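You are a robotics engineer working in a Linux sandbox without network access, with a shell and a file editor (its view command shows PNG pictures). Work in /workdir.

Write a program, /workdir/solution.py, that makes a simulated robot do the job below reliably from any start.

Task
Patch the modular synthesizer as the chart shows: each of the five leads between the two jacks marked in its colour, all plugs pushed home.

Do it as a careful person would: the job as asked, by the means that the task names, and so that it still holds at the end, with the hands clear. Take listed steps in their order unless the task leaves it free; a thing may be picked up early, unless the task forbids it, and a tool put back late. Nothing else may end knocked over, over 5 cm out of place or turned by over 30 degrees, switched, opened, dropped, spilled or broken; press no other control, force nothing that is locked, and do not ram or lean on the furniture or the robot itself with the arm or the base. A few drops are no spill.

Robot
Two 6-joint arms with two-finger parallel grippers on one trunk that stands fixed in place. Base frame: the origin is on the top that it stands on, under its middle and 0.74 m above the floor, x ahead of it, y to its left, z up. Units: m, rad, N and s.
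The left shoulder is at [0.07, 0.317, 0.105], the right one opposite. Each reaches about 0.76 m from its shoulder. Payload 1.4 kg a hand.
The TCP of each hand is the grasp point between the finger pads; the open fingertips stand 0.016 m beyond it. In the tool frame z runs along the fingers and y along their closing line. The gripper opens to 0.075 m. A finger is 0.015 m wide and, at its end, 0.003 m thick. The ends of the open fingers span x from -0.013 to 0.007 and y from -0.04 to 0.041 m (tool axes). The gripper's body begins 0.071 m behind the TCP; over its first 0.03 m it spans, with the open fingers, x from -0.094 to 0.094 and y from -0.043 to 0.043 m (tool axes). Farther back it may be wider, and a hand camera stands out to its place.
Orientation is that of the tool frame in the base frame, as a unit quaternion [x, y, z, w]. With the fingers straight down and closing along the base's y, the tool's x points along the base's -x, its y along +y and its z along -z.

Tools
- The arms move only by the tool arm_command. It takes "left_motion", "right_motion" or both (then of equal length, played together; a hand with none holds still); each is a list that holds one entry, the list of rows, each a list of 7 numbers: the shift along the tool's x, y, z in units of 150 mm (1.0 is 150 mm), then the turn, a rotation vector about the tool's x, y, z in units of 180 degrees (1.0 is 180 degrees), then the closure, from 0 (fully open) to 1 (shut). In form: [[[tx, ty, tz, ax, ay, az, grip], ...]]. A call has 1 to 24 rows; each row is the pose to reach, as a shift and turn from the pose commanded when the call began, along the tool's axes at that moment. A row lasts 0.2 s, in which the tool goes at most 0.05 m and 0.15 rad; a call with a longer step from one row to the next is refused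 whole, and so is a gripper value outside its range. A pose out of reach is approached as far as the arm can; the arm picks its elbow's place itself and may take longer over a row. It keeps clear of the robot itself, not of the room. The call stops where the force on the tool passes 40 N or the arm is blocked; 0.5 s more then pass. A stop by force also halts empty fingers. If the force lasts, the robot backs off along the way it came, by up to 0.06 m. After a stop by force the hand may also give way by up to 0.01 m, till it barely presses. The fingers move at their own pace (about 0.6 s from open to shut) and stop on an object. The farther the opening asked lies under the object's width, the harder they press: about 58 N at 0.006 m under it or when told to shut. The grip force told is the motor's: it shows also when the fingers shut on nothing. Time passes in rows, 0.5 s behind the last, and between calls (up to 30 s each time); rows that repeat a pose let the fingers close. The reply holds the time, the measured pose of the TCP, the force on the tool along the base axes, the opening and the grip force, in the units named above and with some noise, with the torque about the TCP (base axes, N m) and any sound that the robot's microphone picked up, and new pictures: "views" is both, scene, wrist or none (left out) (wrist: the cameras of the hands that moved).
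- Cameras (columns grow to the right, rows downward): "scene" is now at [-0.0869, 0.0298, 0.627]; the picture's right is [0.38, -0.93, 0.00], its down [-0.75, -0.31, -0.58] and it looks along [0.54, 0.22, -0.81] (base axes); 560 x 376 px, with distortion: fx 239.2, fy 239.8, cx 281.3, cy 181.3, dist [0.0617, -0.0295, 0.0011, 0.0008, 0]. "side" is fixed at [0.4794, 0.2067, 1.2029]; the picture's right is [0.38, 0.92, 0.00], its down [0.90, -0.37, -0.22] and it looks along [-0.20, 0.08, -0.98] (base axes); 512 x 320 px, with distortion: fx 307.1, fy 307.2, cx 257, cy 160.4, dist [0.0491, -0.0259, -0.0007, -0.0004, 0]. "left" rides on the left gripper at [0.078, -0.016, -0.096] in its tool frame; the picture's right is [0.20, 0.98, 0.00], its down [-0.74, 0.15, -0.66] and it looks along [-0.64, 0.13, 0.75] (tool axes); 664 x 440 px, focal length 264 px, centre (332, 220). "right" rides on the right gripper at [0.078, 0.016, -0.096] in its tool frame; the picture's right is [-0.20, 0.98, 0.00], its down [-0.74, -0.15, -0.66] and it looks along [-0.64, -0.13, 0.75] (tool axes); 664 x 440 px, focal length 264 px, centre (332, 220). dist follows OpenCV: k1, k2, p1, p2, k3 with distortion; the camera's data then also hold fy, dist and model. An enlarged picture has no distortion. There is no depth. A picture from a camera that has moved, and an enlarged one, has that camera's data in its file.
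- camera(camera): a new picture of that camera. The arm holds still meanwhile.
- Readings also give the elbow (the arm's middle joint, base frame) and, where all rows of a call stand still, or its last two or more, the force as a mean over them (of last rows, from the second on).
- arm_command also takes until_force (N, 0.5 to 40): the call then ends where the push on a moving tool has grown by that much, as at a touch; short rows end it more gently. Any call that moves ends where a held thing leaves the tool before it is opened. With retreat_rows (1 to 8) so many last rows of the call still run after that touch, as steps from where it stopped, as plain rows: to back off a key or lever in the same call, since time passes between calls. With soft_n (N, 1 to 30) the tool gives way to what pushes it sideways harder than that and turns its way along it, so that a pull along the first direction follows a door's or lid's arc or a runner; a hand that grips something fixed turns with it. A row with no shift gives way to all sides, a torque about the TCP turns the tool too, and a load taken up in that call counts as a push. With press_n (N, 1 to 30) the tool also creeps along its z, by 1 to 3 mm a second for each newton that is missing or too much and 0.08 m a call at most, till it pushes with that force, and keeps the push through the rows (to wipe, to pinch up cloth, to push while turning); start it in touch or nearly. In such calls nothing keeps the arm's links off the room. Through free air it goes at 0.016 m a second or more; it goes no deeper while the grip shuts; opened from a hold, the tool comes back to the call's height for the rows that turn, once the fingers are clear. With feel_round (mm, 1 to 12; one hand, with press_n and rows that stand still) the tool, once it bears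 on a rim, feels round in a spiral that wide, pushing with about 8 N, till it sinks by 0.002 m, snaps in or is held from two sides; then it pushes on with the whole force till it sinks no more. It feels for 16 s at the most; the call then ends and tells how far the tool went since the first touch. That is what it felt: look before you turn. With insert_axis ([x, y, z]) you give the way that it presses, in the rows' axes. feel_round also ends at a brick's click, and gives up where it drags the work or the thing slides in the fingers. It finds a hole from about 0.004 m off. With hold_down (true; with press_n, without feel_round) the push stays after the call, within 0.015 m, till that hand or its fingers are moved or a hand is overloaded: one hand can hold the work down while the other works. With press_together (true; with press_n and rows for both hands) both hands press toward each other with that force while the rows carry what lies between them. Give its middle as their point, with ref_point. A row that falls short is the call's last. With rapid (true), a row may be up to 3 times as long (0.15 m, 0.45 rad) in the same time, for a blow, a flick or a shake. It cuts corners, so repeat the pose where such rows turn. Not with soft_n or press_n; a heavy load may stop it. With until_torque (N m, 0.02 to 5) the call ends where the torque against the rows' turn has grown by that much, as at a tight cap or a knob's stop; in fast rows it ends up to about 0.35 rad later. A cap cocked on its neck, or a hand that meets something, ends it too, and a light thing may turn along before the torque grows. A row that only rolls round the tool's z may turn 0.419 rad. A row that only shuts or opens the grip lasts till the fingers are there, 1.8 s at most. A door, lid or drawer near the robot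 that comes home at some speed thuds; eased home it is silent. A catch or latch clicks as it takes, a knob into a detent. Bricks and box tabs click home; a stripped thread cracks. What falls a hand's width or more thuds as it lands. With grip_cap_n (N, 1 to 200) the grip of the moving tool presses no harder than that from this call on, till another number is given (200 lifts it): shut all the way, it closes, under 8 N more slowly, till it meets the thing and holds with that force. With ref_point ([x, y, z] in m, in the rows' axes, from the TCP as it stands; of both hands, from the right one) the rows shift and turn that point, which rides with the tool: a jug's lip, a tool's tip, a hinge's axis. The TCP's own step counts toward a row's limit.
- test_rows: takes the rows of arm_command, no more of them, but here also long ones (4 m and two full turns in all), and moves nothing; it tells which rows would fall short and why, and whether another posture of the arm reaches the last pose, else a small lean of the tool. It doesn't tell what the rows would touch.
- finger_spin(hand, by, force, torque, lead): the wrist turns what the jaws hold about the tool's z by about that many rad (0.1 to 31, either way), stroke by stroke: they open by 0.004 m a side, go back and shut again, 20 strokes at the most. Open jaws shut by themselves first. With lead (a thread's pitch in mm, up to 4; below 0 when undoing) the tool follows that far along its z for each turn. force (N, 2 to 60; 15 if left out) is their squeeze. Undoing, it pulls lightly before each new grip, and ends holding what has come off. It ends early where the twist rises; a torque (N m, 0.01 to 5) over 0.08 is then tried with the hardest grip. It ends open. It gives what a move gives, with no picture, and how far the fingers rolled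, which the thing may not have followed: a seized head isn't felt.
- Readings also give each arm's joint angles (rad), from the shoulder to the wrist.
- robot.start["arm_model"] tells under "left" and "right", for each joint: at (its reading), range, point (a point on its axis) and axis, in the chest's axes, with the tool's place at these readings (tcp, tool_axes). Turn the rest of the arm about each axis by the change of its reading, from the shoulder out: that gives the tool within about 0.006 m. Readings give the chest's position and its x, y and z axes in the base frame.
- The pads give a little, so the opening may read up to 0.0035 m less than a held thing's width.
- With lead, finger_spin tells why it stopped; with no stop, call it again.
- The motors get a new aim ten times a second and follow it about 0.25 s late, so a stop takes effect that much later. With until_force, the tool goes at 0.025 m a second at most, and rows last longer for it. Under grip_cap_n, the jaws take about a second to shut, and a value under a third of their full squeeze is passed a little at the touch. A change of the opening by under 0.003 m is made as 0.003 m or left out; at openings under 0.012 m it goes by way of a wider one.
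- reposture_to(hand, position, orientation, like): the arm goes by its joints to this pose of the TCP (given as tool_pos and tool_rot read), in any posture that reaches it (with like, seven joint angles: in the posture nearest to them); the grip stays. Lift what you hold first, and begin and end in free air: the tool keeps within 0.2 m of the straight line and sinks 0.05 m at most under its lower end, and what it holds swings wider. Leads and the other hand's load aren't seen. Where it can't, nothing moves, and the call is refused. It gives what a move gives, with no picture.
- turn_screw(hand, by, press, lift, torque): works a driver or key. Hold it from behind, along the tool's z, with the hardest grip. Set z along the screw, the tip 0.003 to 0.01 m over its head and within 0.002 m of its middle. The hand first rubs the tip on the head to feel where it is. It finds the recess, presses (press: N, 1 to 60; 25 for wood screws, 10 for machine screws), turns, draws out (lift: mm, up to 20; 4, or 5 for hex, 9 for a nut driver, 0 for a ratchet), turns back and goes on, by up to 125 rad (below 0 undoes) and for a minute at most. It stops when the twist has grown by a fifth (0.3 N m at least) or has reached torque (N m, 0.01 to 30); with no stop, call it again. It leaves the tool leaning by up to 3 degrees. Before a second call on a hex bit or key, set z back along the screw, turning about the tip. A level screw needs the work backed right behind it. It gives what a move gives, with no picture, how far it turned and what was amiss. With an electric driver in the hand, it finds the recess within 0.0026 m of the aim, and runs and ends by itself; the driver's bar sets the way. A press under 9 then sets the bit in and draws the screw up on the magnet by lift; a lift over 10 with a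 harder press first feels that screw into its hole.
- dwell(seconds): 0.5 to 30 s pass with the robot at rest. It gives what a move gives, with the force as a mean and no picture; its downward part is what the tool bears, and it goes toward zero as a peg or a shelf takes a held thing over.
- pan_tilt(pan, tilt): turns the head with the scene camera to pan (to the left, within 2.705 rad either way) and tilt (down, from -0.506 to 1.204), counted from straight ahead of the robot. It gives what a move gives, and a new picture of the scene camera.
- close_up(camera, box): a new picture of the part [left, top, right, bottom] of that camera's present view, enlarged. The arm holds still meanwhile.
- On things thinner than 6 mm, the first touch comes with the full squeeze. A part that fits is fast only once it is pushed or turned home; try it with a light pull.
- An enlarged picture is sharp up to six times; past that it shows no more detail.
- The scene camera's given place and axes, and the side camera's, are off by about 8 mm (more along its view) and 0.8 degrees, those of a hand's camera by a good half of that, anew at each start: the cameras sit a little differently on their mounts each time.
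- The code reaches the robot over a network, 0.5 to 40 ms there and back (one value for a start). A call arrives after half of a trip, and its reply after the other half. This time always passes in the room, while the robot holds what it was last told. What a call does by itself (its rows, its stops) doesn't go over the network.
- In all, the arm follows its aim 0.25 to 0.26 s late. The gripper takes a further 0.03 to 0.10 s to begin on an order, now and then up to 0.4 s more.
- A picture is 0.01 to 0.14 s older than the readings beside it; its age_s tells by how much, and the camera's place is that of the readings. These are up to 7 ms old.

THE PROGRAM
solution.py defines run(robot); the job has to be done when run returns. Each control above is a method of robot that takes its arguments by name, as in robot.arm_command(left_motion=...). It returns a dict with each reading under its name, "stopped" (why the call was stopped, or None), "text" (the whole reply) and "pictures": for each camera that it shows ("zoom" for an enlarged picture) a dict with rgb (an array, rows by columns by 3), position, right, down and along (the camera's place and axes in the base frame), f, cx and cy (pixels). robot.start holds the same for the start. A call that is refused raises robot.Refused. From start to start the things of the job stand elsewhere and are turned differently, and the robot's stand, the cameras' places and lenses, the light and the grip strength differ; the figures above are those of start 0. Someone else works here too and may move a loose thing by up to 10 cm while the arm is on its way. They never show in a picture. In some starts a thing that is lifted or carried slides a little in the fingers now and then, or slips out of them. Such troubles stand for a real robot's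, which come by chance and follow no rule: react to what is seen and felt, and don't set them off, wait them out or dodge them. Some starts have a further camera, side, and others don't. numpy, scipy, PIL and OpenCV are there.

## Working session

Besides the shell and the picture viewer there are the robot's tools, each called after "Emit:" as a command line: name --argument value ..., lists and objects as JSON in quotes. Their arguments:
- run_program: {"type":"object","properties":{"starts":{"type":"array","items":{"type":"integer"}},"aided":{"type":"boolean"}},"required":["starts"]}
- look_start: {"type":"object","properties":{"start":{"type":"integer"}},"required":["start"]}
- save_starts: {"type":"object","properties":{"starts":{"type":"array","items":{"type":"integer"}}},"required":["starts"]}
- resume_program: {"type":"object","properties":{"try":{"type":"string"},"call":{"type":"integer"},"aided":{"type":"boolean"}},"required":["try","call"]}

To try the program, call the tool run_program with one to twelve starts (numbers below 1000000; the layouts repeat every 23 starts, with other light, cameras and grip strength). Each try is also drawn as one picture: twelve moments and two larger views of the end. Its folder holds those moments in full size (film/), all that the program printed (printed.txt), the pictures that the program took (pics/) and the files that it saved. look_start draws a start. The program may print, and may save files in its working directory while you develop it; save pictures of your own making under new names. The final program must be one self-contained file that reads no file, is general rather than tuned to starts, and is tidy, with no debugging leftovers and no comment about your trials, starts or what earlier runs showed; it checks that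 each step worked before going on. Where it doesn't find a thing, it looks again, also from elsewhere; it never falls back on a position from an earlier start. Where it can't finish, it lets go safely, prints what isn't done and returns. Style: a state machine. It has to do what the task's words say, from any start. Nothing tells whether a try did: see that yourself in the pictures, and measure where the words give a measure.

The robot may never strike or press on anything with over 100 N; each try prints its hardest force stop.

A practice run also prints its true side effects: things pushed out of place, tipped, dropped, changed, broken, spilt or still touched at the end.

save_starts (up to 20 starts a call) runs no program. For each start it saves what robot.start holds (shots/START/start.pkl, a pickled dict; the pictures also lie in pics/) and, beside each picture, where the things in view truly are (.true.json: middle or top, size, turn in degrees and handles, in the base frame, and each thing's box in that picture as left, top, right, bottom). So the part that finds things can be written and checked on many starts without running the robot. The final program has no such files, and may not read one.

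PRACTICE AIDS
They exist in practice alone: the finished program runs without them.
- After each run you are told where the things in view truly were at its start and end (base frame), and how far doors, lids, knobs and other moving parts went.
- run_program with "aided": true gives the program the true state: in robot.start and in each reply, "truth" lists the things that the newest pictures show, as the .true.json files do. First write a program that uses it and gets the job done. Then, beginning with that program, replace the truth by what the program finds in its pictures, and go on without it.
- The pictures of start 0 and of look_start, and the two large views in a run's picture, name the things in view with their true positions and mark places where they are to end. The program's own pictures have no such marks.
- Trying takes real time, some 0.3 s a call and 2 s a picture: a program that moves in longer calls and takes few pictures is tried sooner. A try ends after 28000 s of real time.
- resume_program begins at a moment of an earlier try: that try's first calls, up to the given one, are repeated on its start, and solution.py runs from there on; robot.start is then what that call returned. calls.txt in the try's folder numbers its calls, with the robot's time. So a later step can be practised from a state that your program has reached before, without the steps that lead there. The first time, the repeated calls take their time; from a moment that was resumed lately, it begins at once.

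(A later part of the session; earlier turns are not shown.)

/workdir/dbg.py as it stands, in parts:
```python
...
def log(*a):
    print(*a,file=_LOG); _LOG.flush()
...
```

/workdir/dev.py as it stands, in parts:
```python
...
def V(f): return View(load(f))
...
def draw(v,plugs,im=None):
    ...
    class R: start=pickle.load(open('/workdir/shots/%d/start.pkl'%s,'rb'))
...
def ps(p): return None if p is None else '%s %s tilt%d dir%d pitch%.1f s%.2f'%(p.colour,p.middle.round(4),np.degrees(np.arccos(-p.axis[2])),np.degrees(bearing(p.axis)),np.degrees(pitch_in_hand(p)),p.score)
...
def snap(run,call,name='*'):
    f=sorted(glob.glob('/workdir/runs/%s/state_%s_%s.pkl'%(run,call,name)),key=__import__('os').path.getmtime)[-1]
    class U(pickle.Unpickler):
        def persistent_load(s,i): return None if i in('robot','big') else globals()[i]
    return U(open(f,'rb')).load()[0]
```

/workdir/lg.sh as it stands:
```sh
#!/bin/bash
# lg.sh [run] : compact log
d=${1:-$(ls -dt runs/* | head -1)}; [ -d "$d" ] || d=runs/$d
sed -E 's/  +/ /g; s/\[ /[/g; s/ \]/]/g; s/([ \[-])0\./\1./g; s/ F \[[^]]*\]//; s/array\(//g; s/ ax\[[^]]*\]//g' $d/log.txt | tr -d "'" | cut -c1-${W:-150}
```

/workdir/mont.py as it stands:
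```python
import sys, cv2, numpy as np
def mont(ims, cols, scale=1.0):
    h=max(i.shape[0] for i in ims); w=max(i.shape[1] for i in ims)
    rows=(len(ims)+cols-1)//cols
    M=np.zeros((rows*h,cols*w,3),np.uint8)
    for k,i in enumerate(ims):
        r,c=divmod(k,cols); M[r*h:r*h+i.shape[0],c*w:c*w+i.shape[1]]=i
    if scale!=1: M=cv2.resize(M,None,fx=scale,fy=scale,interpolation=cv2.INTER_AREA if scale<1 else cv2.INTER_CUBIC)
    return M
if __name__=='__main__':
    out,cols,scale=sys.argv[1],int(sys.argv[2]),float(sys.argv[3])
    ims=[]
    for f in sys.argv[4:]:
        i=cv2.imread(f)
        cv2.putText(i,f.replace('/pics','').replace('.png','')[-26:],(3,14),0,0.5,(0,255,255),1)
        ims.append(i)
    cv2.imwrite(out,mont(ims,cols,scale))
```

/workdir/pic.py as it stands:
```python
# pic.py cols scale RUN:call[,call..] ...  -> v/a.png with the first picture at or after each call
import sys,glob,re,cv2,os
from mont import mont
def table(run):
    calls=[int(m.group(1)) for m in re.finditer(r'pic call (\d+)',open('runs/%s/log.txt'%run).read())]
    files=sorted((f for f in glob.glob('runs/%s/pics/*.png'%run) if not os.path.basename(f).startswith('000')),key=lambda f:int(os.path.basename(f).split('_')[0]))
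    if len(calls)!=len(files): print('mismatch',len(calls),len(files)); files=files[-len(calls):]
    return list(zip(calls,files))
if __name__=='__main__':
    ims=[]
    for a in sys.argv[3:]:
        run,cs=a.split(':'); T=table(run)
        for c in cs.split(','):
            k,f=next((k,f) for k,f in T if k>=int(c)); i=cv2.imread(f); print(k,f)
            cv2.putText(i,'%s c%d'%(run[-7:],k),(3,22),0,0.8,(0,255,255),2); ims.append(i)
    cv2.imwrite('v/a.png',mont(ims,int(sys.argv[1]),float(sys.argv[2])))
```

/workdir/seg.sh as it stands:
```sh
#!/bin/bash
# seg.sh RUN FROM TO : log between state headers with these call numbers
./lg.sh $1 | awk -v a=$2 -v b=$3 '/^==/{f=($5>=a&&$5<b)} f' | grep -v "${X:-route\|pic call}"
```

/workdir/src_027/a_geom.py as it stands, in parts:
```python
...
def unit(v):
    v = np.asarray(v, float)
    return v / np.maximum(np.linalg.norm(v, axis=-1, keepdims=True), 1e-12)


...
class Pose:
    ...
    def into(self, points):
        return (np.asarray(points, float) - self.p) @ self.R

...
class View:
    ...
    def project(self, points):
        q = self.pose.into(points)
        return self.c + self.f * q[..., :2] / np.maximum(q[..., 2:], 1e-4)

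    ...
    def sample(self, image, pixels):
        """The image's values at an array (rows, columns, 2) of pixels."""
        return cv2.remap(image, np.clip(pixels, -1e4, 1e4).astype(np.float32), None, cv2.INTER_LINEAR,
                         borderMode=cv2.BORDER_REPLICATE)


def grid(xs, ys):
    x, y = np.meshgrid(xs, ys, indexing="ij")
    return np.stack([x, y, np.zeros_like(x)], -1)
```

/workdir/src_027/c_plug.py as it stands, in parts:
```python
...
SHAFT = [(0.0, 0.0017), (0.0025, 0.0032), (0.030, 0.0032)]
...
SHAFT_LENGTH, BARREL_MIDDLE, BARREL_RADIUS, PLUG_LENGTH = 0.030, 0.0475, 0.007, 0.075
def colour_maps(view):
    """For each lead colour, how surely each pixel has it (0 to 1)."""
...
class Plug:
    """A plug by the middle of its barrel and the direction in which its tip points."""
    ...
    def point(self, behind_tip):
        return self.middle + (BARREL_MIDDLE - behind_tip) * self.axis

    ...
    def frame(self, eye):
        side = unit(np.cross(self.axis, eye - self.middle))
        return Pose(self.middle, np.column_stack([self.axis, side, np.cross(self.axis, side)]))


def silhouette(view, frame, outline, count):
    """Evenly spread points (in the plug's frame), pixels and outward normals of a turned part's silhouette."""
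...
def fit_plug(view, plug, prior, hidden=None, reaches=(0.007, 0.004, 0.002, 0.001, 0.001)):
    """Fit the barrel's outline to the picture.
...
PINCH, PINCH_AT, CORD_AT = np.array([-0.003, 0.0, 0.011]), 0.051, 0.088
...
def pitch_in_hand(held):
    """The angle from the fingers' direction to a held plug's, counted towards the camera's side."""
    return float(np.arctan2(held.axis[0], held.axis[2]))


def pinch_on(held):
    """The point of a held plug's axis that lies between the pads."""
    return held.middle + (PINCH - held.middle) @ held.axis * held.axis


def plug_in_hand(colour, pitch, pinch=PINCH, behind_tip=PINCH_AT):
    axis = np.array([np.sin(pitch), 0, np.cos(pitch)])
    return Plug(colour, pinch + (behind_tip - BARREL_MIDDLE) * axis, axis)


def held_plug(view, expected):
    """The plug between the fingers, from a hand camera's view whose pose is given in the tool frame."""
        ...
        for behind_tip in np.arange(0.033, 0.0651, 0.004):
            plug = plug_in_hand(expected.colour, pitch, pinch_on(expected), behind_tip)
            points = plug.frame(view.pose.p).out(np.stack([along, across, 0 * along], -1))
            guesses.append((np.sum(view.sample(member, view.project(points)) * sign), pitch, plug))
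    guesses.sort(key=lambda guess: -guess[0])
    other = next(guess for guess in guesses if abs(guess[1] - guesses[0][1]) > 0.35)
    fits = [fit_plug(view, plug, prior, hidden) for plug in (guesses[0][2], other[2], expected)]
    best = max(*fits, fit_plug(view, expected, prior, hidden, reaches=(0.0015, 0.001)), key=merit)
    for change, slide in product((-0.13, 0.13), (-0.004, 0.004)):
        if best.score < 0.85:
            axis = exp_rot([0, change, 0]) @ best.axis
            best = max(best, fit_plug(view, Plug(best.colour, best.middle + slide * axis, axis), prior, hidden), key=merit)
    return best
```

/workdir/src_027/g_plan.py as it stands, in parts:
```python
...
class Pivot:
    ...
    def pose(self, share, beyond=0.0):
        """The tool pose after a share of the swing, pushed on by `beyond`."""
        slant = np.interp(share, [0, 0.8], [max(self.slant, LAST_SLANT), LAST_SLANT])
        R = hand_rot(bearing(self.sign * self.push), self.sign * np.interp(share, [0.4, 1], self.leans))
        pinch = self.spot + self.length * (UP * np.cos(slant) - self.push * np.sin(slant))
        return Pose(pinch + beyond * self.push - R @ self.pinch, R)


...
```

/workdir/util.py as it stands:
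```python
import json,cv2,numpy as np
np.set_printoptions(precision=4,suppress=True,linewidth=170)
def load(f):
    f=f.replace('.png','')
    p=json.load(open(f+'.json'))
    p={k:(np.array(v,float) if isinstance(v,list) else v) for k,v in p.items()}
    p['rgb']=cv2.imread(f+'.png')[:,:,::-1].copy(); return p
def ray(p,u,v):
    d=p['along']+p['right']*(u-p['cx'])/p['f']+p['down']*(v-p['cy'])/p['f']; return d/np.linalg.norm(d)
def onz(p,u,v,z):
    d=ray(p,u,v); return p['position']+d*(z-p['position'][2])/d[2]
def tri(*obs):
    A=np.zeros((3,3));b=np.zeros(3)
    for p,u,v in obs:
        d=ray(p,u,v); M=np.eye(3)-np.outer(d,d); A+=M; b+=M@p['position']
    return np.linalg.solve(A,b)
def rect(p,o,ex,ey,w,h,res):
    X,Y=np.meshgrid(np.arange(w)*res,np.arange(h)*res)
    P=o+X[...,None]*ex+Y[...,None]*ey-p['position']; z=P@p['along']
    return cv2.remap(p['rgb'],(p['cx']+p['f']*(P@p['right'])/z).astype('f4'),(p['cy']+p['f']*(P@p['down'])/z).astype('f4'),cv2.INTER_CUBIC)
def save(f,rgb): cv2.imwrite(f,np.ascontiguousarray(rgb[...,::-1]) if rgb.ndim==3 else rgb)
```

```bash
cd /workdir; cat > t14.py <<'E'
from dev import *
from pic import table
cases=[('027_start0',348,349,None),('027_start2',781,799,0.02),('027_start3',129,140,0.02),('027_start2',1268,1286,0.02)]
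ims=[]
for run,sc,c,p in cases:
    j=snap(run,sc); k,f=next((k,f) for k,f in table(run) if k>=c); v=V(f); v.pose=j.left.mount
    e=j.held if p is None else plug_in_hand(j.colour,p,pinch_on(j.held),np.linalg.norm(j.held.tip-pinch_on(j.held)))
    h=held_plug(v,e); print(run,k,ps(e),'|',ps(h))
    ims.append(draw(v,[h])[...,::-1]); m=colour_maps(v)[j.colour]; ims.append(draw(v,[e],np.repeat((m*255).astype(np.uint8)[...,None],3,2).copy()))
cv2.imwrite('v/a.png',mont(ims,4,0.55))
E
python3 t14.py
```

```text
027_start0 349 purple [-0.0061  0.      0.0126] tilt117 dir180 pitch-62.7 s0.00 | purple [0.0185 0.0035 0.0009] tilt120 dir-179 pitch-59.5 s0.35
027_start2 799 blue [-0.004   0.0017  0.0031] tilt178 dir0 pitch1.1 s0.00 | blue [-0.0035  0.0035  0.0025] tilt155 dir0 pitch24.1 s0.25
027_start3 140 yellow [-0.0055 -0.0005  0.0011] tilt178 dir0 pitch1.1 s0.00 | yellow [ 0.0036 -0.0004  0.0103] tilt171 dir179 pitch-8.0 s0.91
027_start2 1286 red [-0.0034  0.0022  0.008 ] tilt178 dir0 pitch1.1 s0.00 | red [ 0.0062  0.001  -0.0012] tilt151 dir-2 pitch28.9 s0.39
```

View /workdir/v/a.png

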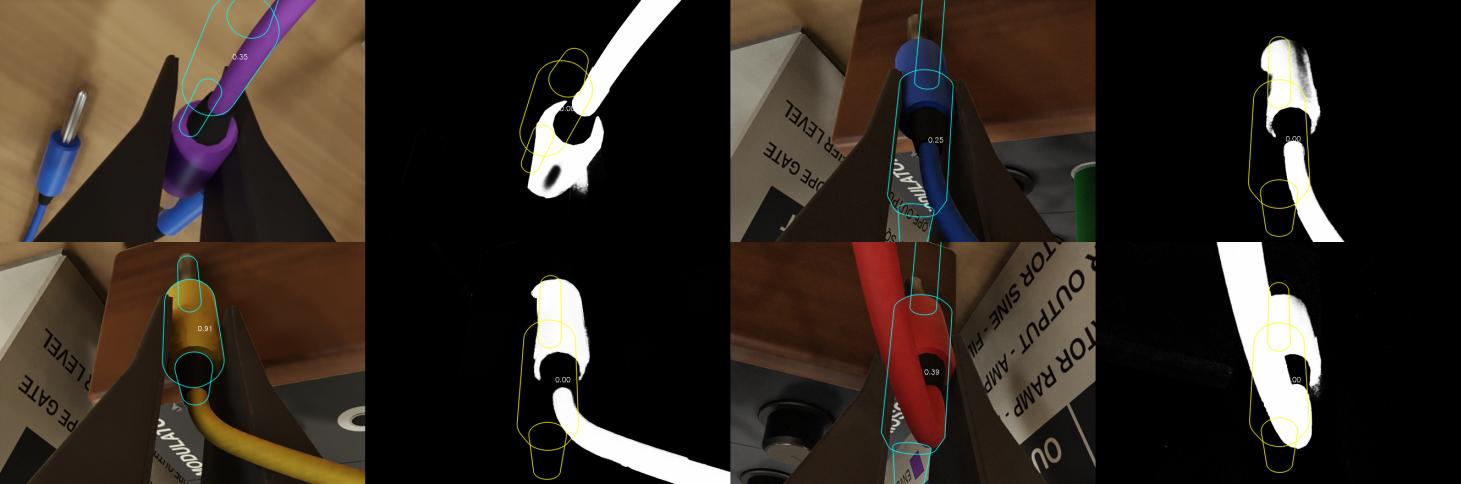

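```bash
cd /workdir; python3 - <<'E'
import re
s=open('src/c_plug.py').read()
old=s[s.index("    for change, slide in product((-0.13, 0.13)"):]
new='''    if best.score < 0.7:
        nearby = [plug_in_hand(expected.colour, pitch_in_hand(expected) + change, PINCH + [x, 0, z], BARREL_MIDDLE)
                  for change, x, z in product((-0.4, 0, 0.4), (-0.008, 0, 0.008), (-0.008, 0, 0.008))]
        fits = sorted((fit_plug(view, plug, prior, hidden, reaches=(0.005, 0.003)) for plug in nearby), key=merit)
        best = max(best, *(fit_plug(view, plug, prior, hidden, reaches=(0.002, 0.001, 0.001)) for plug in fits[-4:]), key=merit)
'''+old
s=s.replace(old,new)
open('src/c_plug.py','w').write(s)
E
time python3 t14.py
```

```text
027_start0 349 purple [-0.0061  0.      0.0126] tilt117 dir180 pitch-62.7 s0.00 | purple [-0.0036  0.0007 -0.0062] tilt118 dir179 pitch-61.3 s0.91
027_start2 799 blue [-0.004   0.0017  0.0031] tilt178 dir0 pitch1.1 s0.00 | blue [0.0039 0.0023 0.0151] tilt171 dir179 pitch-8.2 s0.85
027_start3 140 yellow [-0.0055 -0.0005  0.0011] tilt178 dir0 pitch1.1 s0.00 | yellow [ 0.0036 -0.0004  0.0103] tilt171 dir179 pitch-8.0 s0.91
027_start2 1286 red [-0.0034  0.0022  0.008 ] tilt178 dir0 pitch1.1 s0.00 | red [0.004  0.0029 0.0164] tilt168 dir179 pitch-11.7 s0.70
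real	0m4.711s
user	0m4.876s
sys	0m0.040s
```

View /workdir/v/a.png

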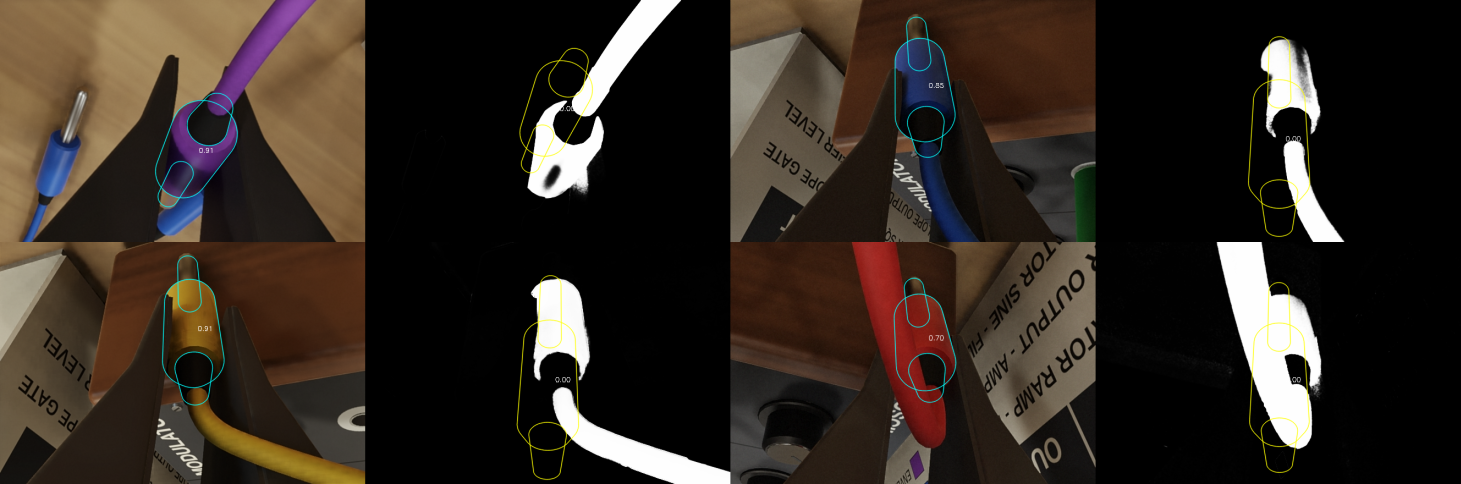

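```bash
cd /workdir; export W=140; X="route\| T t\|pic call" ./seg.sh 027_start2 1033 1069 | cut -c1-110; python3 pic.py 3 0.66 027_start2:1034,1041,1046,1049,1056,1065
```

```text
== take_aim red call 1033 t1043
 held red [-.0084 .0032 .0154] dir83 pitch0 s0.85 tip [-.0082 .0051 .0629]
 panel [.2075 .2 .0674] [-.7 .3 -2.6] 3
== align red call 1035 t1043
 l t1045.0 p [.258 .255 .138] z [.04 -. -1.] f-91 err [1.6 -. -.1] o .0126 52.9
 l t1045.8 p [.256 .254 .135] z [.03 -.01 -1.] f-91 err [.5 .4 .5] o .0126 52.8
 l t1046.5 p [.257 .254 .132] z [.03 -.01 -1.] f-91 err [.4 .7 .3] o .0126 52.8
 panel [.2082 .2001 .067] [-.7 .3 -2.6] 2
 tip [-.9 .1 5.7] tilt [-.1 -.] k0.980
 l t1047.4 p [.257 .254 .132] z [.03 -.01 -1.] f-91 err [-.2 .7 .5] o .0126 53.3
 panel [.2083 .2 .067] [-.7 .3 -2.6] 2
 tip [-.8 .1 5.6] tilt [-.1 -.] k0.980
 l t1048.3 p [.257 .254 .131] z [.03 -.01 -1.] f-91 err [-1. .9 -.1] o .0126 52.5
 panel [.2087 .2 .067] [-.7 .3 -2.6] 2
 tip [-1.4 .3 5.] tilt [-.4 .1] k0.980
 l t1049.2 p [.257 .254 .131] z [.03 -.01 -1.] f-91 err [-2. 1. -.5] o .0126 53.1
 panel [.2086 .1999 .067] [-.7 .3 -2.6] 2
 tip [-1.2 .2 5.1] tilt [-.2 .1] k0.980
 l t1050.0 p [.258 .254 .131] z [.03 -.01 -1.] f-91 err [-2.4 .9 -.8] o .0126 53.0
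 panel [.2084 .1995 .067] [-.7 .3 -2.7] 2
 tip [-.6 .4 5.3] tilt [-.2 .1] k0.980
== enter red call 1047 t1050
 l t1051.9 p [.258 .253 .128] z [.06 -.01 -1.] f-91 err [-2.2 1.1 13.5] o .0126 52.8
 tip [1.9 -.1 2.2] tilt [1.6 -.2] k0.980
 l t1053.2 p [.259 .254 .129] z [.04 -.01 -1.] f-91 err [-1.5 1.2 .5] o .0126 53.6
 panel [.2084 .1996 .0671] [-.7 .3 -2.8] 2
 tip [1.5 . 2.7] tilt [.6 -.2] k0.980
 tip [1.5 . 2.7] tilt [.6 -.2] k0.980
== feel red call 1050 t1053
 l t1070.5 p [.257 .252 .128] z [.08 .01 -1.] f-90 err [-3.2 -.1 .1] o .0126 52.4 the left tool went since the
 settle
 panel [.2086 .2006 .0668] [-.7 .4 -2.5] 3
 tip [2.1 -.4 2.8] tilt [2.7 .9] k0.997
== back_off red call 1053 t1071
 l t1072.4 p [.258 .254 .134] z [.08 .01 -1.] f-90 err [1.1 .2 -1.] o .0126 52.6
 l t1073.6 p [.258 .254 .144] z [.03 -. -1.] f-91 err [-.5 -.3 -1.2] o .0126 52.4
== take_aim red call 1055 t1074
 held red [-.01 .0037 .0172] dir90 pitch0 s0.79 tip [-.01 .0056 .0646]
 panel [.2086 .1995 .0676] [-.8 .1 -2.6] 3
== align red call 1057 t1074
 l t1075.2 p [.258 .252 .145] z [.03 -.01 -1.] f-91 err [-.5 1. .7] o .0126 53.0
 l t1075.9 p [.259 .25 .138] z [.04 -.01 -1.] f-91 err [-.2 .7 .1] o .0126 52.8
 l t1076.6 p [.258 .25 .136] z [.04 -.01 -1.] f-91 err [-.5 .2 -.1] o .0126 52.7
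 panel [.2083 .1993 .0677] [-.8 .1 -2.8] 3
 tip [-. -.2 5.2] tilt [. .1] k0.997
== enter red call 1061 t1077
 l t1078.5 p [.256 .251 .128] z [.05 -.02 -1.] f-91 err [-2.5 .7 9.2] o .0126 53.2
 tip [-1.1 .2 -2.7] tilt [.9 -.] k0.997
 l t1079.6 p [.257 .25 .129] z [.04 -.02 -1.] f-91 err [-2. .1 .3] o .0126 52.6
 panel [.2085 .1991 .0675] [-.8 .1 -2.7] 2
 tip [-1.3 -.2 -2.2] tilt [.4 -.2] k0.997
 tip [-1.3 -.2 -2.2] tilt [.4 -.2] k0.997
== feel red call 1064 t1080
 l t1096.9 p [.254 .248 .128] z [.08 .02 -1.] f-90 err [-4.4 -2.3 -.6] o .0126 53.0 the left tool went since t
 settle
 panel [.2079 .1994 .0674] [-.8 .1 -2.8] 2
 tip [-.7 .2 -2.4] tilt [2.4 2.2] k0.997
== back_off red call 1067 t1098
 l t1098.8 p [.256 .248 .133] z [.09 .02 -1.] f-90 err [1.4 -.2 -1.4] o .0126 52.9
 l t1099.9 p [.257 .251 .15] z [.04 -.01 -1.] f-91 err [-.6 .1 -.6] o .0126 52.6
1034 runs/027_start2/pics/1085_zoom.png
1041 runs/027_start2/pics/1092_left.png
1047 runs/027_start2/pics/1098_left.png
1050 runs/027_start2/pics/1101_left.png
1056 runs/027_start2/pics/1107_zoom.png
1067 runs/027_start2/pics/1119_left.png
```

View /workdir/v/a.png

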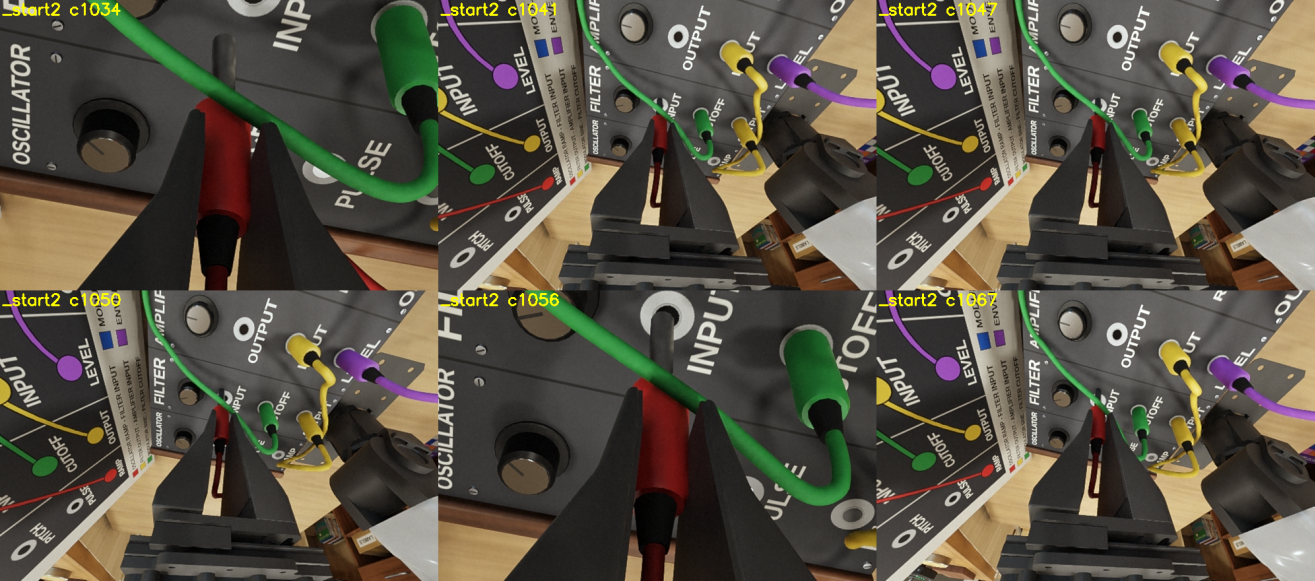

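```bash
cd /workdir; export W=140; X="route\| T t\| l t\|panel" ./seg.sh 027_start2 1033 1116 | cut -c1-100 | sed 's/ (r, \[.*0.*\], 9[0-9])//' | grep "held\|pic\|==" | awk '/^==/{print;next}{print}' | grep -v "== \(align\|back\)" | head -50; grep -h "went since" runs/027_start*/log.txt | sed 's/.*the left tool went/went/' | cut -c1-140; cat > t15.py <<'E'
from dev import *
from pic import table
ims=[]
for c in (1047,1050,1053,1061,1064,1067):
    k,f=next((k,f) for k,f in table('027_start2') if k>=c); i=cv2.imread(f)[110:230,280:400]; ims.append(cv2.resize(np.clip(i*1.6,0,255).astype(np.uint8),None,fx=4,fy=4,interpolation=cv2.INTER_CUBIC))
cv2.imwrite('v/a.png',mont(ims,3,1))
E
python3 t15.py
```

```text
== take_aim red call 1033 t1043
 pic call 1034 close_up left (r, [.319, .41, .008], 83) (r, [.264, .274, .12], 3)
 held red [-.0084 .0032 .0154] dir83 pitch0 s0.85 tip [-.0082 .0051 .0629]
 pic call 1035 camera left (r, [.319, .41, .008], 83) (r, [.264, .274, .12], 3)
 pic call 1039 camera left (r, [.319, .41, .008], 83) (r, [.258, .264, .106], 10)
 pic call 1041 camera left (r, [.319, .41, .008], 83) (r, [.258, .264, .106], 10)
 pic call 1043 camera left (r, [.319, .41, .008], 83) (r, [.258, .264, .105], 10)
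 pic call 1045 camera left (r, [.319, .41, .008], 83) (r, [.258, .264, .105], 10)
 pic call 1047 camera left (r, [.319, .41, .008], 83) (r, [.259, .264, .105], 10)
== enter red call 1047 t1050
 pic call 1050 camera left (r, [.319, .41, .008], 83) (r, [.261, .264, .103], 10)
== feel red call 1050 t1053
 pic call 1053 camera left (r, [.319, .41, .008], 83) (r, [.26, .263, .103], 10)
== take_aim red call 1055 t1074
 pic call 1056 close_up left (r, [.319, .41, .008], 83) (r, [.259, .264, .119], 9)
 held red [-.01 .0037 .0172] dir90 pitch0 s0.79 tip [-.01 .0056 .0646]
 pic call 1057 camera left (r, [.319, .41, .008], 83) (r, [.259, .264, .119], 9)
 pic call 1061 camera left (r, [.319, .41, .008], 83) (r, [.26, .26, .111], 10)
== enter red call 1061 t1077
 pic call 1064 camera left (r, [.319, .41, .008], 83) (r, [.258, .26, .103], 10)
== feel red call 1064 t1080
 pic call 1067 camera left (r, [.319, .41, .008], 83) (r, [.257, .259, .103], 9)
== take_aim red call 1069 t1100
 pic call 1070 close_up left (r, [.319, .41, .008], 83) (r, [.258, .26, .125], 10)
 held red [-.0065 .0028 .0141] dir37 pitch2 s0.88 tip [-.0047 .0042 .0615]
 pic call 1071 camera left (r, [.319, .41, .008], 83) (r, [.258, .26, .125], 10)
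 pic call 1075 camera left (r, [.319, .41, .008], 83) (r, [.259, .263, .107], 8)
 pic call 1077 camera left (r, [.319, .41, .008], 83) (r, [.259, .263, .107], 8)
 pic call 1079 camera left (r, [.319, .41, .008], 83) (r, [.259, .264, .108], 8)
== enter red call 1079 t1104
 pic call 1082 camera left (r, [.319, .41, .008], 83) (r, [.259, .265, .103], 8)
== feel red call 1082 t1107
 pic call 1085 camera left (r, [.319, .41, .008], 83) (r, [.258, .263, .103], 7)
== take_aim red call 1087 t1128
 pic call 1088 close_up left (r, [.319, .41, .008], 83) (r, [.258, .264, .121], 8)
 held red [-.0082 .0033 .0157] dir49 pitch1 s0.87 tip [-.007 .0048 .0631]
 pic call 1089 camera left (r, [.319, .41, .008], 83) (r, [.258, .264, .121], 8)
 pic call 1093 camera left (r, [.319, .41, .008], 83) (r, [.259, .262, .111], 8)
== enter red call 1093 t1130
 pic call 1096 camera left (r, [.319, .41, .008], 83) (r, [.259, .262, .103], 9)
== feel red call 1096 t1134
 pic call 1099 camera left (r, [.319, .41, .008], 83) (r, [.258, .261, .103], 8)
== take_aim red call 1101 t1154
 pic call 1102 close_up left (r, [.319, .41, .008], 83) (r, [.258, .262, .123], 8)
 held red [-.0066 .0028 .0141] dir33 pitch2 s0.88 tip [-.0046 .0042 .0616]
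 pic call 1103 camera left (r, [.319, .41, .008], 83) (r, [.258, .262, .123], 8)
 pic call 1107 camera left (r, [.319, .41, .008], 83) (r, [.259, .265, .106], 8)
== enter red call 1107 t1156
 pic call 1110 camera left (r, [.319, .41, .008], 83) (r, [.258, .265, .103], 8)
== feel red call 1110 t1160
went since the first touch: [-0.0019, -0.0015, -0.0002]
went since the first touch: [-0.0021, -0.0026, -0.0002]
went since the first touch: [-0.002, -0.0026, -0.0003]
went since the first touch: [-0.002, -0.0026, -0.0003]
went since the first touch: [-0.0022, -0.0024, -0.0003]
```

View /workdir/v/a.png

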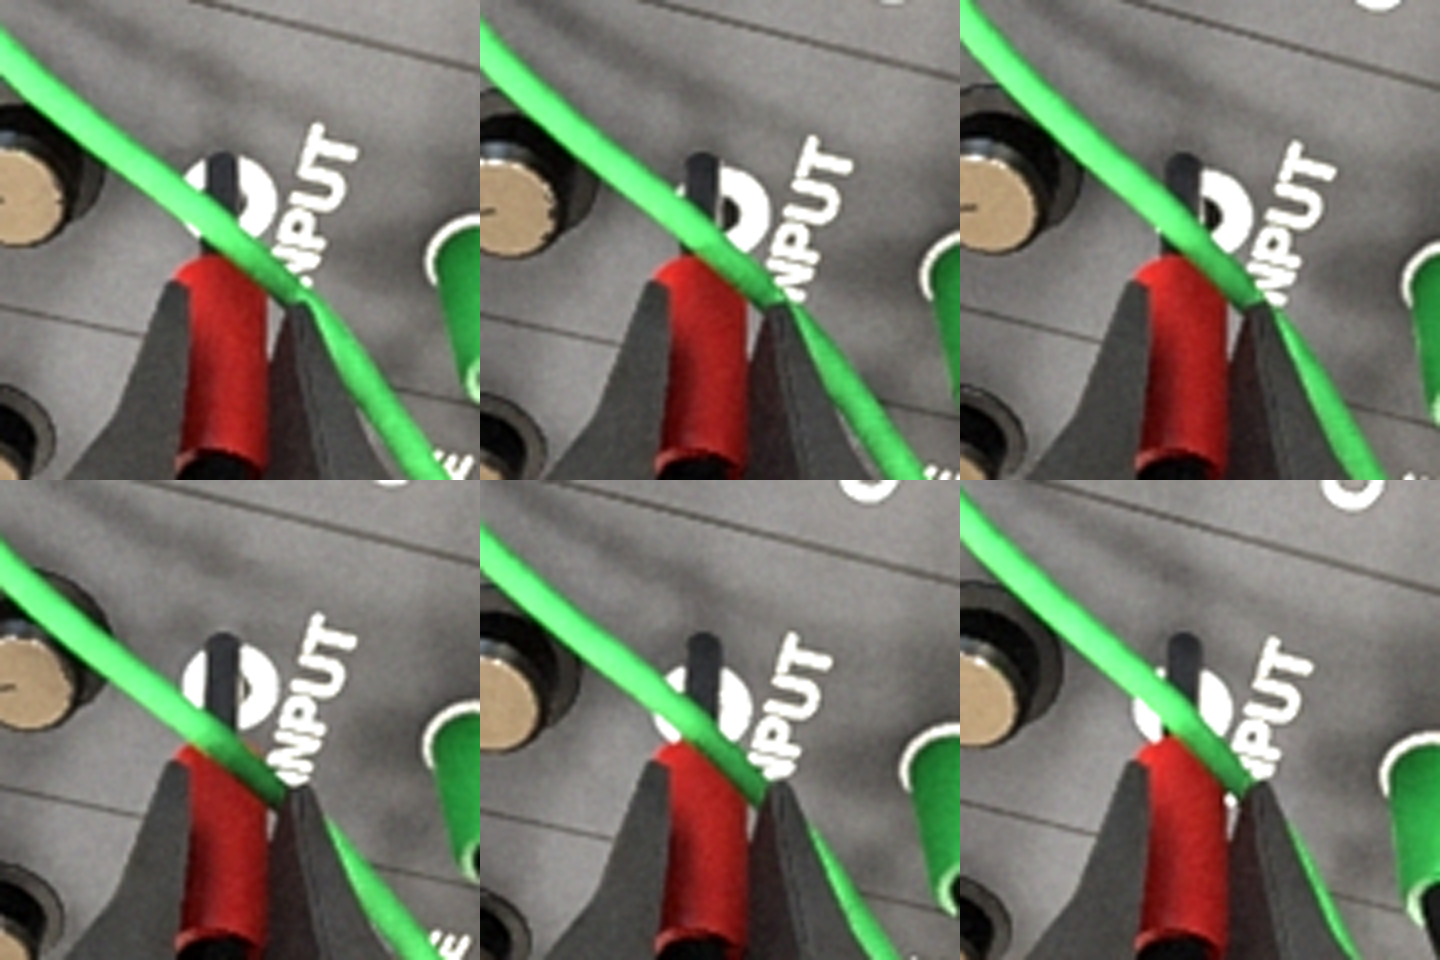

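```bash
cd /workdir; cat > t16.py <<'E'
from dev import *
from pic import table
import re
def aims(runs,state='take_aim'):
    out=[]
    for run in runs:
        T=table(run)
        for m in re.finditer(r'== %s (\w+) call (\d+)'%state,open('runs/%s/log.txt'%run).read()):
            c=int(m.group(2)); k,f=next((k,f) for k,f in T if k>c)
            j=snap(run,c,state); v=V(f); v.pose=j.left.mount
            out.append((run,c,v,j.held,j))
    return out
def strip(v,p,lo=-0.016,hi=0.05,w=0.009,step=0.00025):
    fr=p.frame(v.pose.p); s=np.arange(lo,hi,step); u=np.arange(-w,w,step)
    return v.sample(v.rgb,v.project(p.point(s[:,None,None])+u[None,:,None]*fr.R[:,1]))
if __name__=='__main__':
    A=aims(['027_start%d'%s for s in (0,2,3,5)]); ims=[]; keep=[]
    for run,c,v,e,j in A:
        h=held_plug(v,e); keep.append((run,c,h.middle,h.axis,h.score,h.colour))
        i=strip(v,h)[...,::-1].copy(); i[64,:8]=i[64,-8:]=(0,255,255); cv2.putText(i,'%s.%d'%(run[-1],c),(0,10),0,0.4,(0,255,255),1); ims.append(i)
    pickle.dump(keep,open('v/aims.pkl','wb'))
    cv2.imwrite('v/a.png',mont(ims,15,1.3))
E
time python3 t16.py
```

```text
real	0m17.871s
user	0m17.484s
sys	0m0.450s
```

View /workdir/v/a.png

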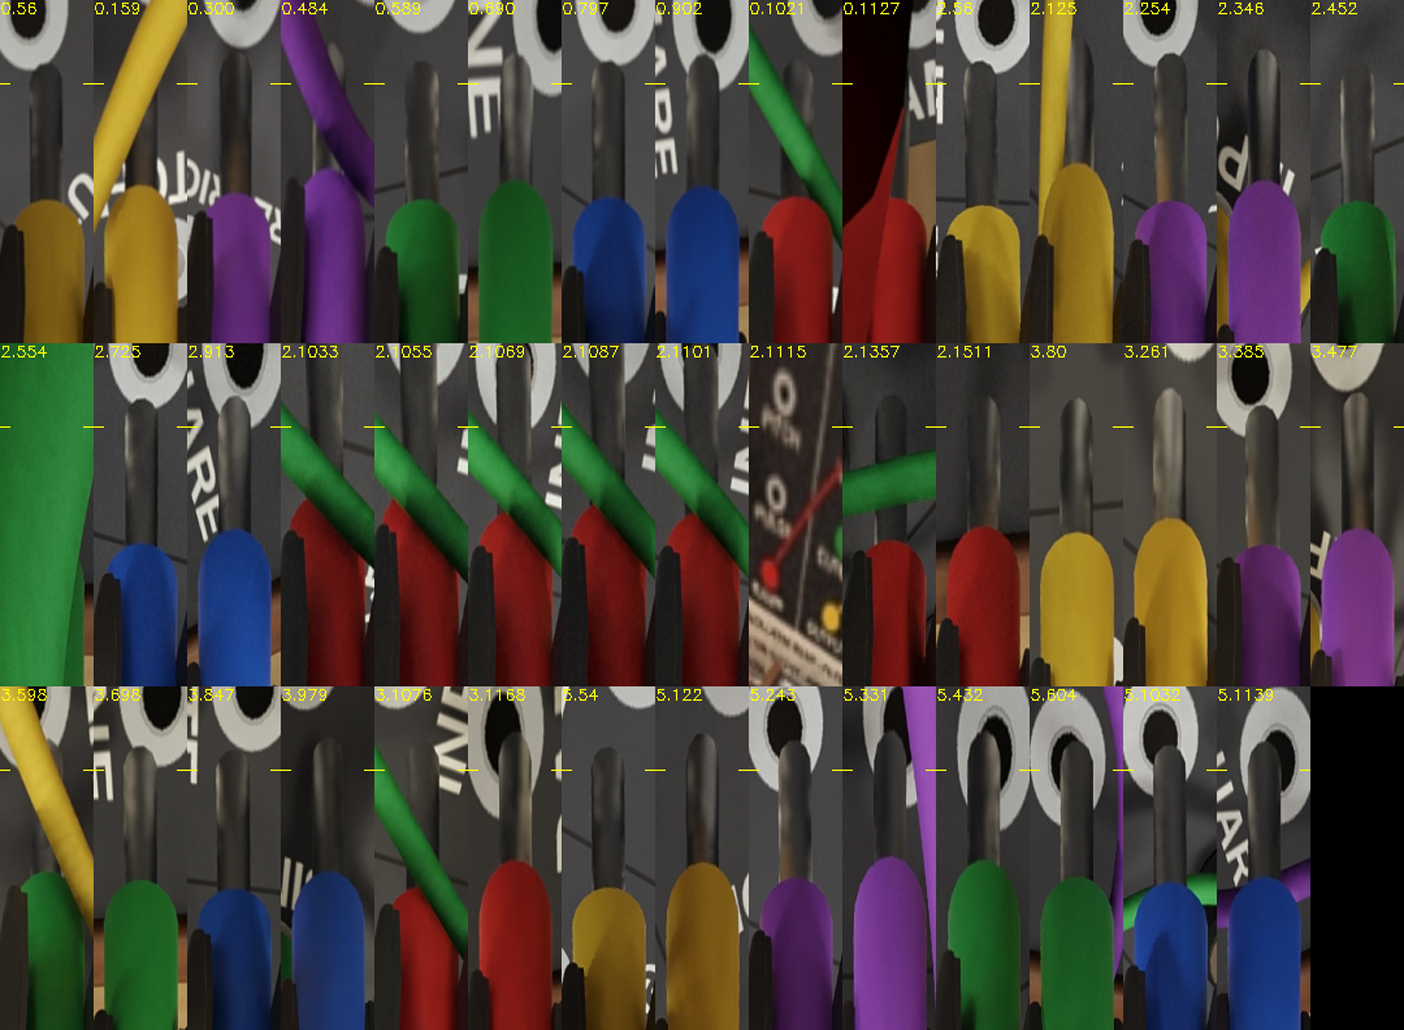

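```bash
cd /workdir; cat > t17.py <<'E'
from t16 import *
def shaft_end(view, plug, show=None):
    frame = plug.frame(view.pose.p)
    _, spots, normals, _ = silhouette(view, frame, SHAFT[:2] + [(0.010, SHAFT[1][1])], 60)
    tip = view.project(plug.tip)
    ahead = unit(tip - view.project(plug.middle))
    scale = 0.001 * view.f / view.pose.into(plug.tip)[2]
    light = np.log(cv2.GaussianBlur(view.rgb.astype(np.float32).mean(axis=2), (0, 0), 0.2 * scale) + 10)
    slopes = np.dstack(np.gradient(light)[::-1]) * scale
    shifts = scale * grid(np.arange(-12, 12.1, 0.2), np.arange(-2, 2.1, 0.2)).reshape(-1, 3)[:, :2] @ [ahead, [-ahead[1], ahead[0]]]
    def edge(part, beyond=0.0):
        slope = view.sample(slopes, shifts[:, None] + spots[part] + beyond * scale * ahead)
        return np.mean((np.sum(slope * normals[part], axis=2) ** 2 / (np.sum(slope ** 2, axis=2) + G0 ** 2)) ** 3, axis=1)
    cap, sides = normals @ ahead > 0.3, np.abs(normals @ ahead) < 0.15
    c,s,b=edge(cap),edge(sides),edge(sides,7.0)
    match = 0.6*c + 0.4*s - 0.3*b
    best = match.argmax()
    far=np.linalg.norm(shifts-shifts[best],axis=1)>2*scale
    return tip + shifts[best], match[best], match[far].max(), shifts[best]@np.array([ahead, [-ahead[1], ahead[0]]]).T/scale, scale
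if __name__=='__main__':
    A=aims(['027_start%d'%s for s in (0,2,3,5)]); K=pickle.load(open('v/aims.pkl','rb'))
    for (run,c,v,e,j),k in zip(A,K):
        h=Plug(k[5],k[2],k[3],k[4]); o=[]
        for G0 in (0.02,0.05):
            r=shaft_end(v,h); o.append('m%.2f 2nd%.2f d%s'%(r[1],r[2],r[3].round(1)))
        print(run[-1],c,'s%.2f p%d (was %d s%.2f)'%(h.score,np.degrees(pitch_in_hand(h)),np.degrees(pitch_in_hand(e)),e.score),*o,sep='  ')
E
python3 t17.py
```

```text
0  56  s0.72 p7 (was 6 s0.91)  m0.81 2nd0.45 d[ 0.8 -0.4]  m0.80 2nd0.41 d[ 0.8 -0.4]
0  159  s0.93 p3 (was 4 s0.93)  m0.52 2nd0.43 d[-6.2  0.6]  m0.49 2nd0.35 d[-5.8  0.6]
0  300  s0.86 p3 (was 1 s0.87)  m0.84 2nd0.74 d[1.6 0.4]  m0.82 2nd0.73 d[1.6 0.4]
0  484  s0.93 p-6 (was -3 s0.99)  m0.51 2nd0.49 d[-10.8   2. ]  m0.42 2nd0.42 d[-5.4 -0.2]
0  589  s0.96 p8 (was 8 s0.96)  m0.82 2nd0.42 d[1.4 0.2]  m0.76 2nd0.37 d[1.2 0.2]
0  690  s0.95 p5 (was 4 s1.00)  m0.63 2nd0.52 d[1.  0.4]  m0.59 2nd0.49 d[0.8 0.2]
0  797  s0.96 p8 (was 8 s0.90)  m0.78 2nd0.77 d[ 1.  -0.2]  m0.77 2nd0.75 d[ 1.  -0.2]
0  902  s0.96 p5 (was 5 s0.98)  m0.84 2nd0.79 d[ 0.8 -0. ]  m0.84 2nd0.77 d[ 1. -0.]
0  1021  s0.85 p6 (was 4 s0.76)  m0.62 2nd0.48 d[1.2 0.4]  m0.52 2nd0.38 d[1.2 0.2]
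0  1127  s0.83 p5 (was 6 s0.97)  m0.35 2nd0.33 d[ 3.4 -0.6]  m0.27 2nd0.23 d[-10.    0.4]
2  56  s0.93 p11 (was 7 s0.83)  m0.74 2nd0.42 d[ 1.6 -0.6]  m0.75 2nd0.37 d[ 1.4 -0.6]
2  125  s0.74 p-6 (was -1 s0.84)  m0.59 2nd0.53 d[1.2 0.4]  m0.48 2nd0.48 d[-2.4  0.4]
2  254  s0.71 p8 (was 6 s0.74)  m0.79 2nd0.41 d[ 2. -0.]  m0.78 2nd0.39 d[ 2. -0.]
2  346  s0.98 p2 (was 4 s0.98)  m0.84 2nd0.51 d[1.2 0.2]  m0.80 2nd0.47 d[1.2 0.2]
2  452  s0.88 p9 (was 9 s0.76)  m0.51 2nd0.39 d[ 0.4 -0.6]  m0.44 2nd0.35 d[ 0.8 -0.4]
2  554  s0.45 p8 (was 5 s1.00)  m0.30 2nd0.28 d[11.6 -0.2]  m0.10 2nd0.09 d[12.   0.8]
2  725  s0.84 p7 (was 8 s0.86)  m0.80 2nd0.43 d[1.6 0.2]  m0.80 2nd0.43 d[1.6 0.2]
2  913  s0.96 p4 (was 4 s0.91)  m0.89 2nd0.75 d[1.  0.2]  m0.88 2nd0.75 d[1.  0.2]
2  1033  s0.85 p0 (was 6 s0.77)  m0.75 2nd0.47 d[ 9.6 -0.6]  m0.68 2nd0.43 d[ 9.6 -0.6]
2  1055  s0.79 p0 (was 0 s0.85)  m0.85 2nd0.64 d[10.4 -0.4]  m0.85 2nd0.67 d[10.4 -0.6]
2  1069  s0.88 p2 (was 0 s0.79)  m0.92 2nd0.51 d[ 7.2 -0. ]  m0.92 2nd0.50 d[ 7.2 -0. ]
2  1087  s0.87 p1 (was 2 s0.88)  m0.85 2nd0.65 d[12.  -0.2]  m0.85 2nd0.67 d[12.  -0.2]
2  1101  s0.88 p2 (was 1 s0.87)  m0.96 2nd0.74 d[ 9.  -0.4]  m0.96 2nd0.74 d[ 9.  -0.4]
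2  1115  s0.09 p4 (was 2 s0.88)  m0.49 2nd0.44 d[ 4.2 -2. ]  m0.44 2nd0.32 d[ 4.2 -2. ]
2  1357  s0.67 p5 (was 5 s0.70)  m0.82 2nd0.60 d[2.  0.2]  m0.79 2nd0.54 d[2.  0.2]
2  1511  s0.97 p1 (was 0 s0.88)  m0.62 2nd0.49 d[1.2 0.2]  m0.60 2nd0.36 d[1.  0.2]
3  80  s0.96 p6 (was 6 s0.94)  m0.79 2nd0.39 d[ 1.4 -0. ]  m0.74 2nd0.34 d[ 1.2 -0. ]
3  261  s0.97 p0 (was 0 s0.90)  m0.83 2nd0.49 d[ 1.4 -0.2]  m0.84 2nd0.50 d[ 1.4 -0.2]
3  385  s0.95 p8 (was 6 s0.72)  m0.81 2nd0.62 d[ 1.  -0.4]  m0.83 2nd0.64 d[ 1.  -0.4]
3  477  s0.93 p4 (was 4 s0.96)  m0.83 2nd0.78 d[ 1.6 -0. ]  m0.80 2nd0.79 d[ 1.6 -0. ]
3  598  s0.96 p0 (was -1 s0.86)  m0.49 2nd0.46 d[-12.   -1.4]  m0.43 2nd0.39 d[11.4  0.4]
3  698  s0.93 p9 (was 8 s0.98)  m0.79 2nd0.39 d[ 0.8 -0.2]  m0.78 2nd0.35 d[ 0.8 -0.2]
3  847  s0.93 p10 (was 9 s0.85)  m0.80 2nd0.36 d[ 1.2 -0.4]  m0.78 2nd0.35 d[ 1.2 -0.4]
3  979  s0.97 p3 (was 3 s0.96)  m0.72 2nd0.63 d[ 1.2 -0.2]  m0.64 2nd0.52 d[ 1.2 -0. ]
3  1076  s0.55 p8 (was 7 s0.75)  m0.52 2nd0.35 d[ 1.8 -0. ]  m0.41 2nd0.30 d[ 1.8 -0. ]
3  1168  s0.97 p0 (was 0 s0.97)  m0.85 2nd0.79 d[ 4. -2.]  m0.85 2nd0.79 d[ 4. -2.]
5  54  s0.93 p10 (was 10 s0.90)  m0.83 2nd0.47 d[ 1.4 -0.2]  m0.81 2nd0.46 d[ 1.4 -0.2]
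5  122  s0.99 p1 (was 1 s0.98)  m0.88 2nd0.52 d[ 1.4 -0. ]  m0.85 2nd0.49 d[ 1.4 -0. ]
5  243  s0.98 p3 (was 4 s0.90)  m0.79 2nd0.76 d[ 6.4 -2. ]  m0.76 2nd0.75 d[ 1.4 -0.4]
5  331  s0.99 p-1 (was -1 s1.00)  m0.68 2nd0.68 d[ 1.  -0.2]  m0.73 2nd0.57 d[1.  0.2]
5  432  s0.96 p-2 (was -2 s0.97)  m0.83 2nd0.67 d[1.  0.4]  m0.83 2nd0.63 d[1.2 0.2]
5  604  s0.97 p6 (was 6 s0.97)  m0.85 2nd0.74 d[ 1.2 -0. ]  m0.85 2nd0.68 d[ 1.2 -0. ]
5  1032  s0.96 p7 (was 7 s0.93)  m0.80 2nd0.76 d[ 5.6 -1.8]  m0.77 2nd0.75 d[ 4.8 -1.6]
5  1139  s0.97 p6 (was 5 s0.96)  m0.83 2nd0.67 d[1.2 0.2]  m0.84 2nd0.62 d[1.2 0.2]
```

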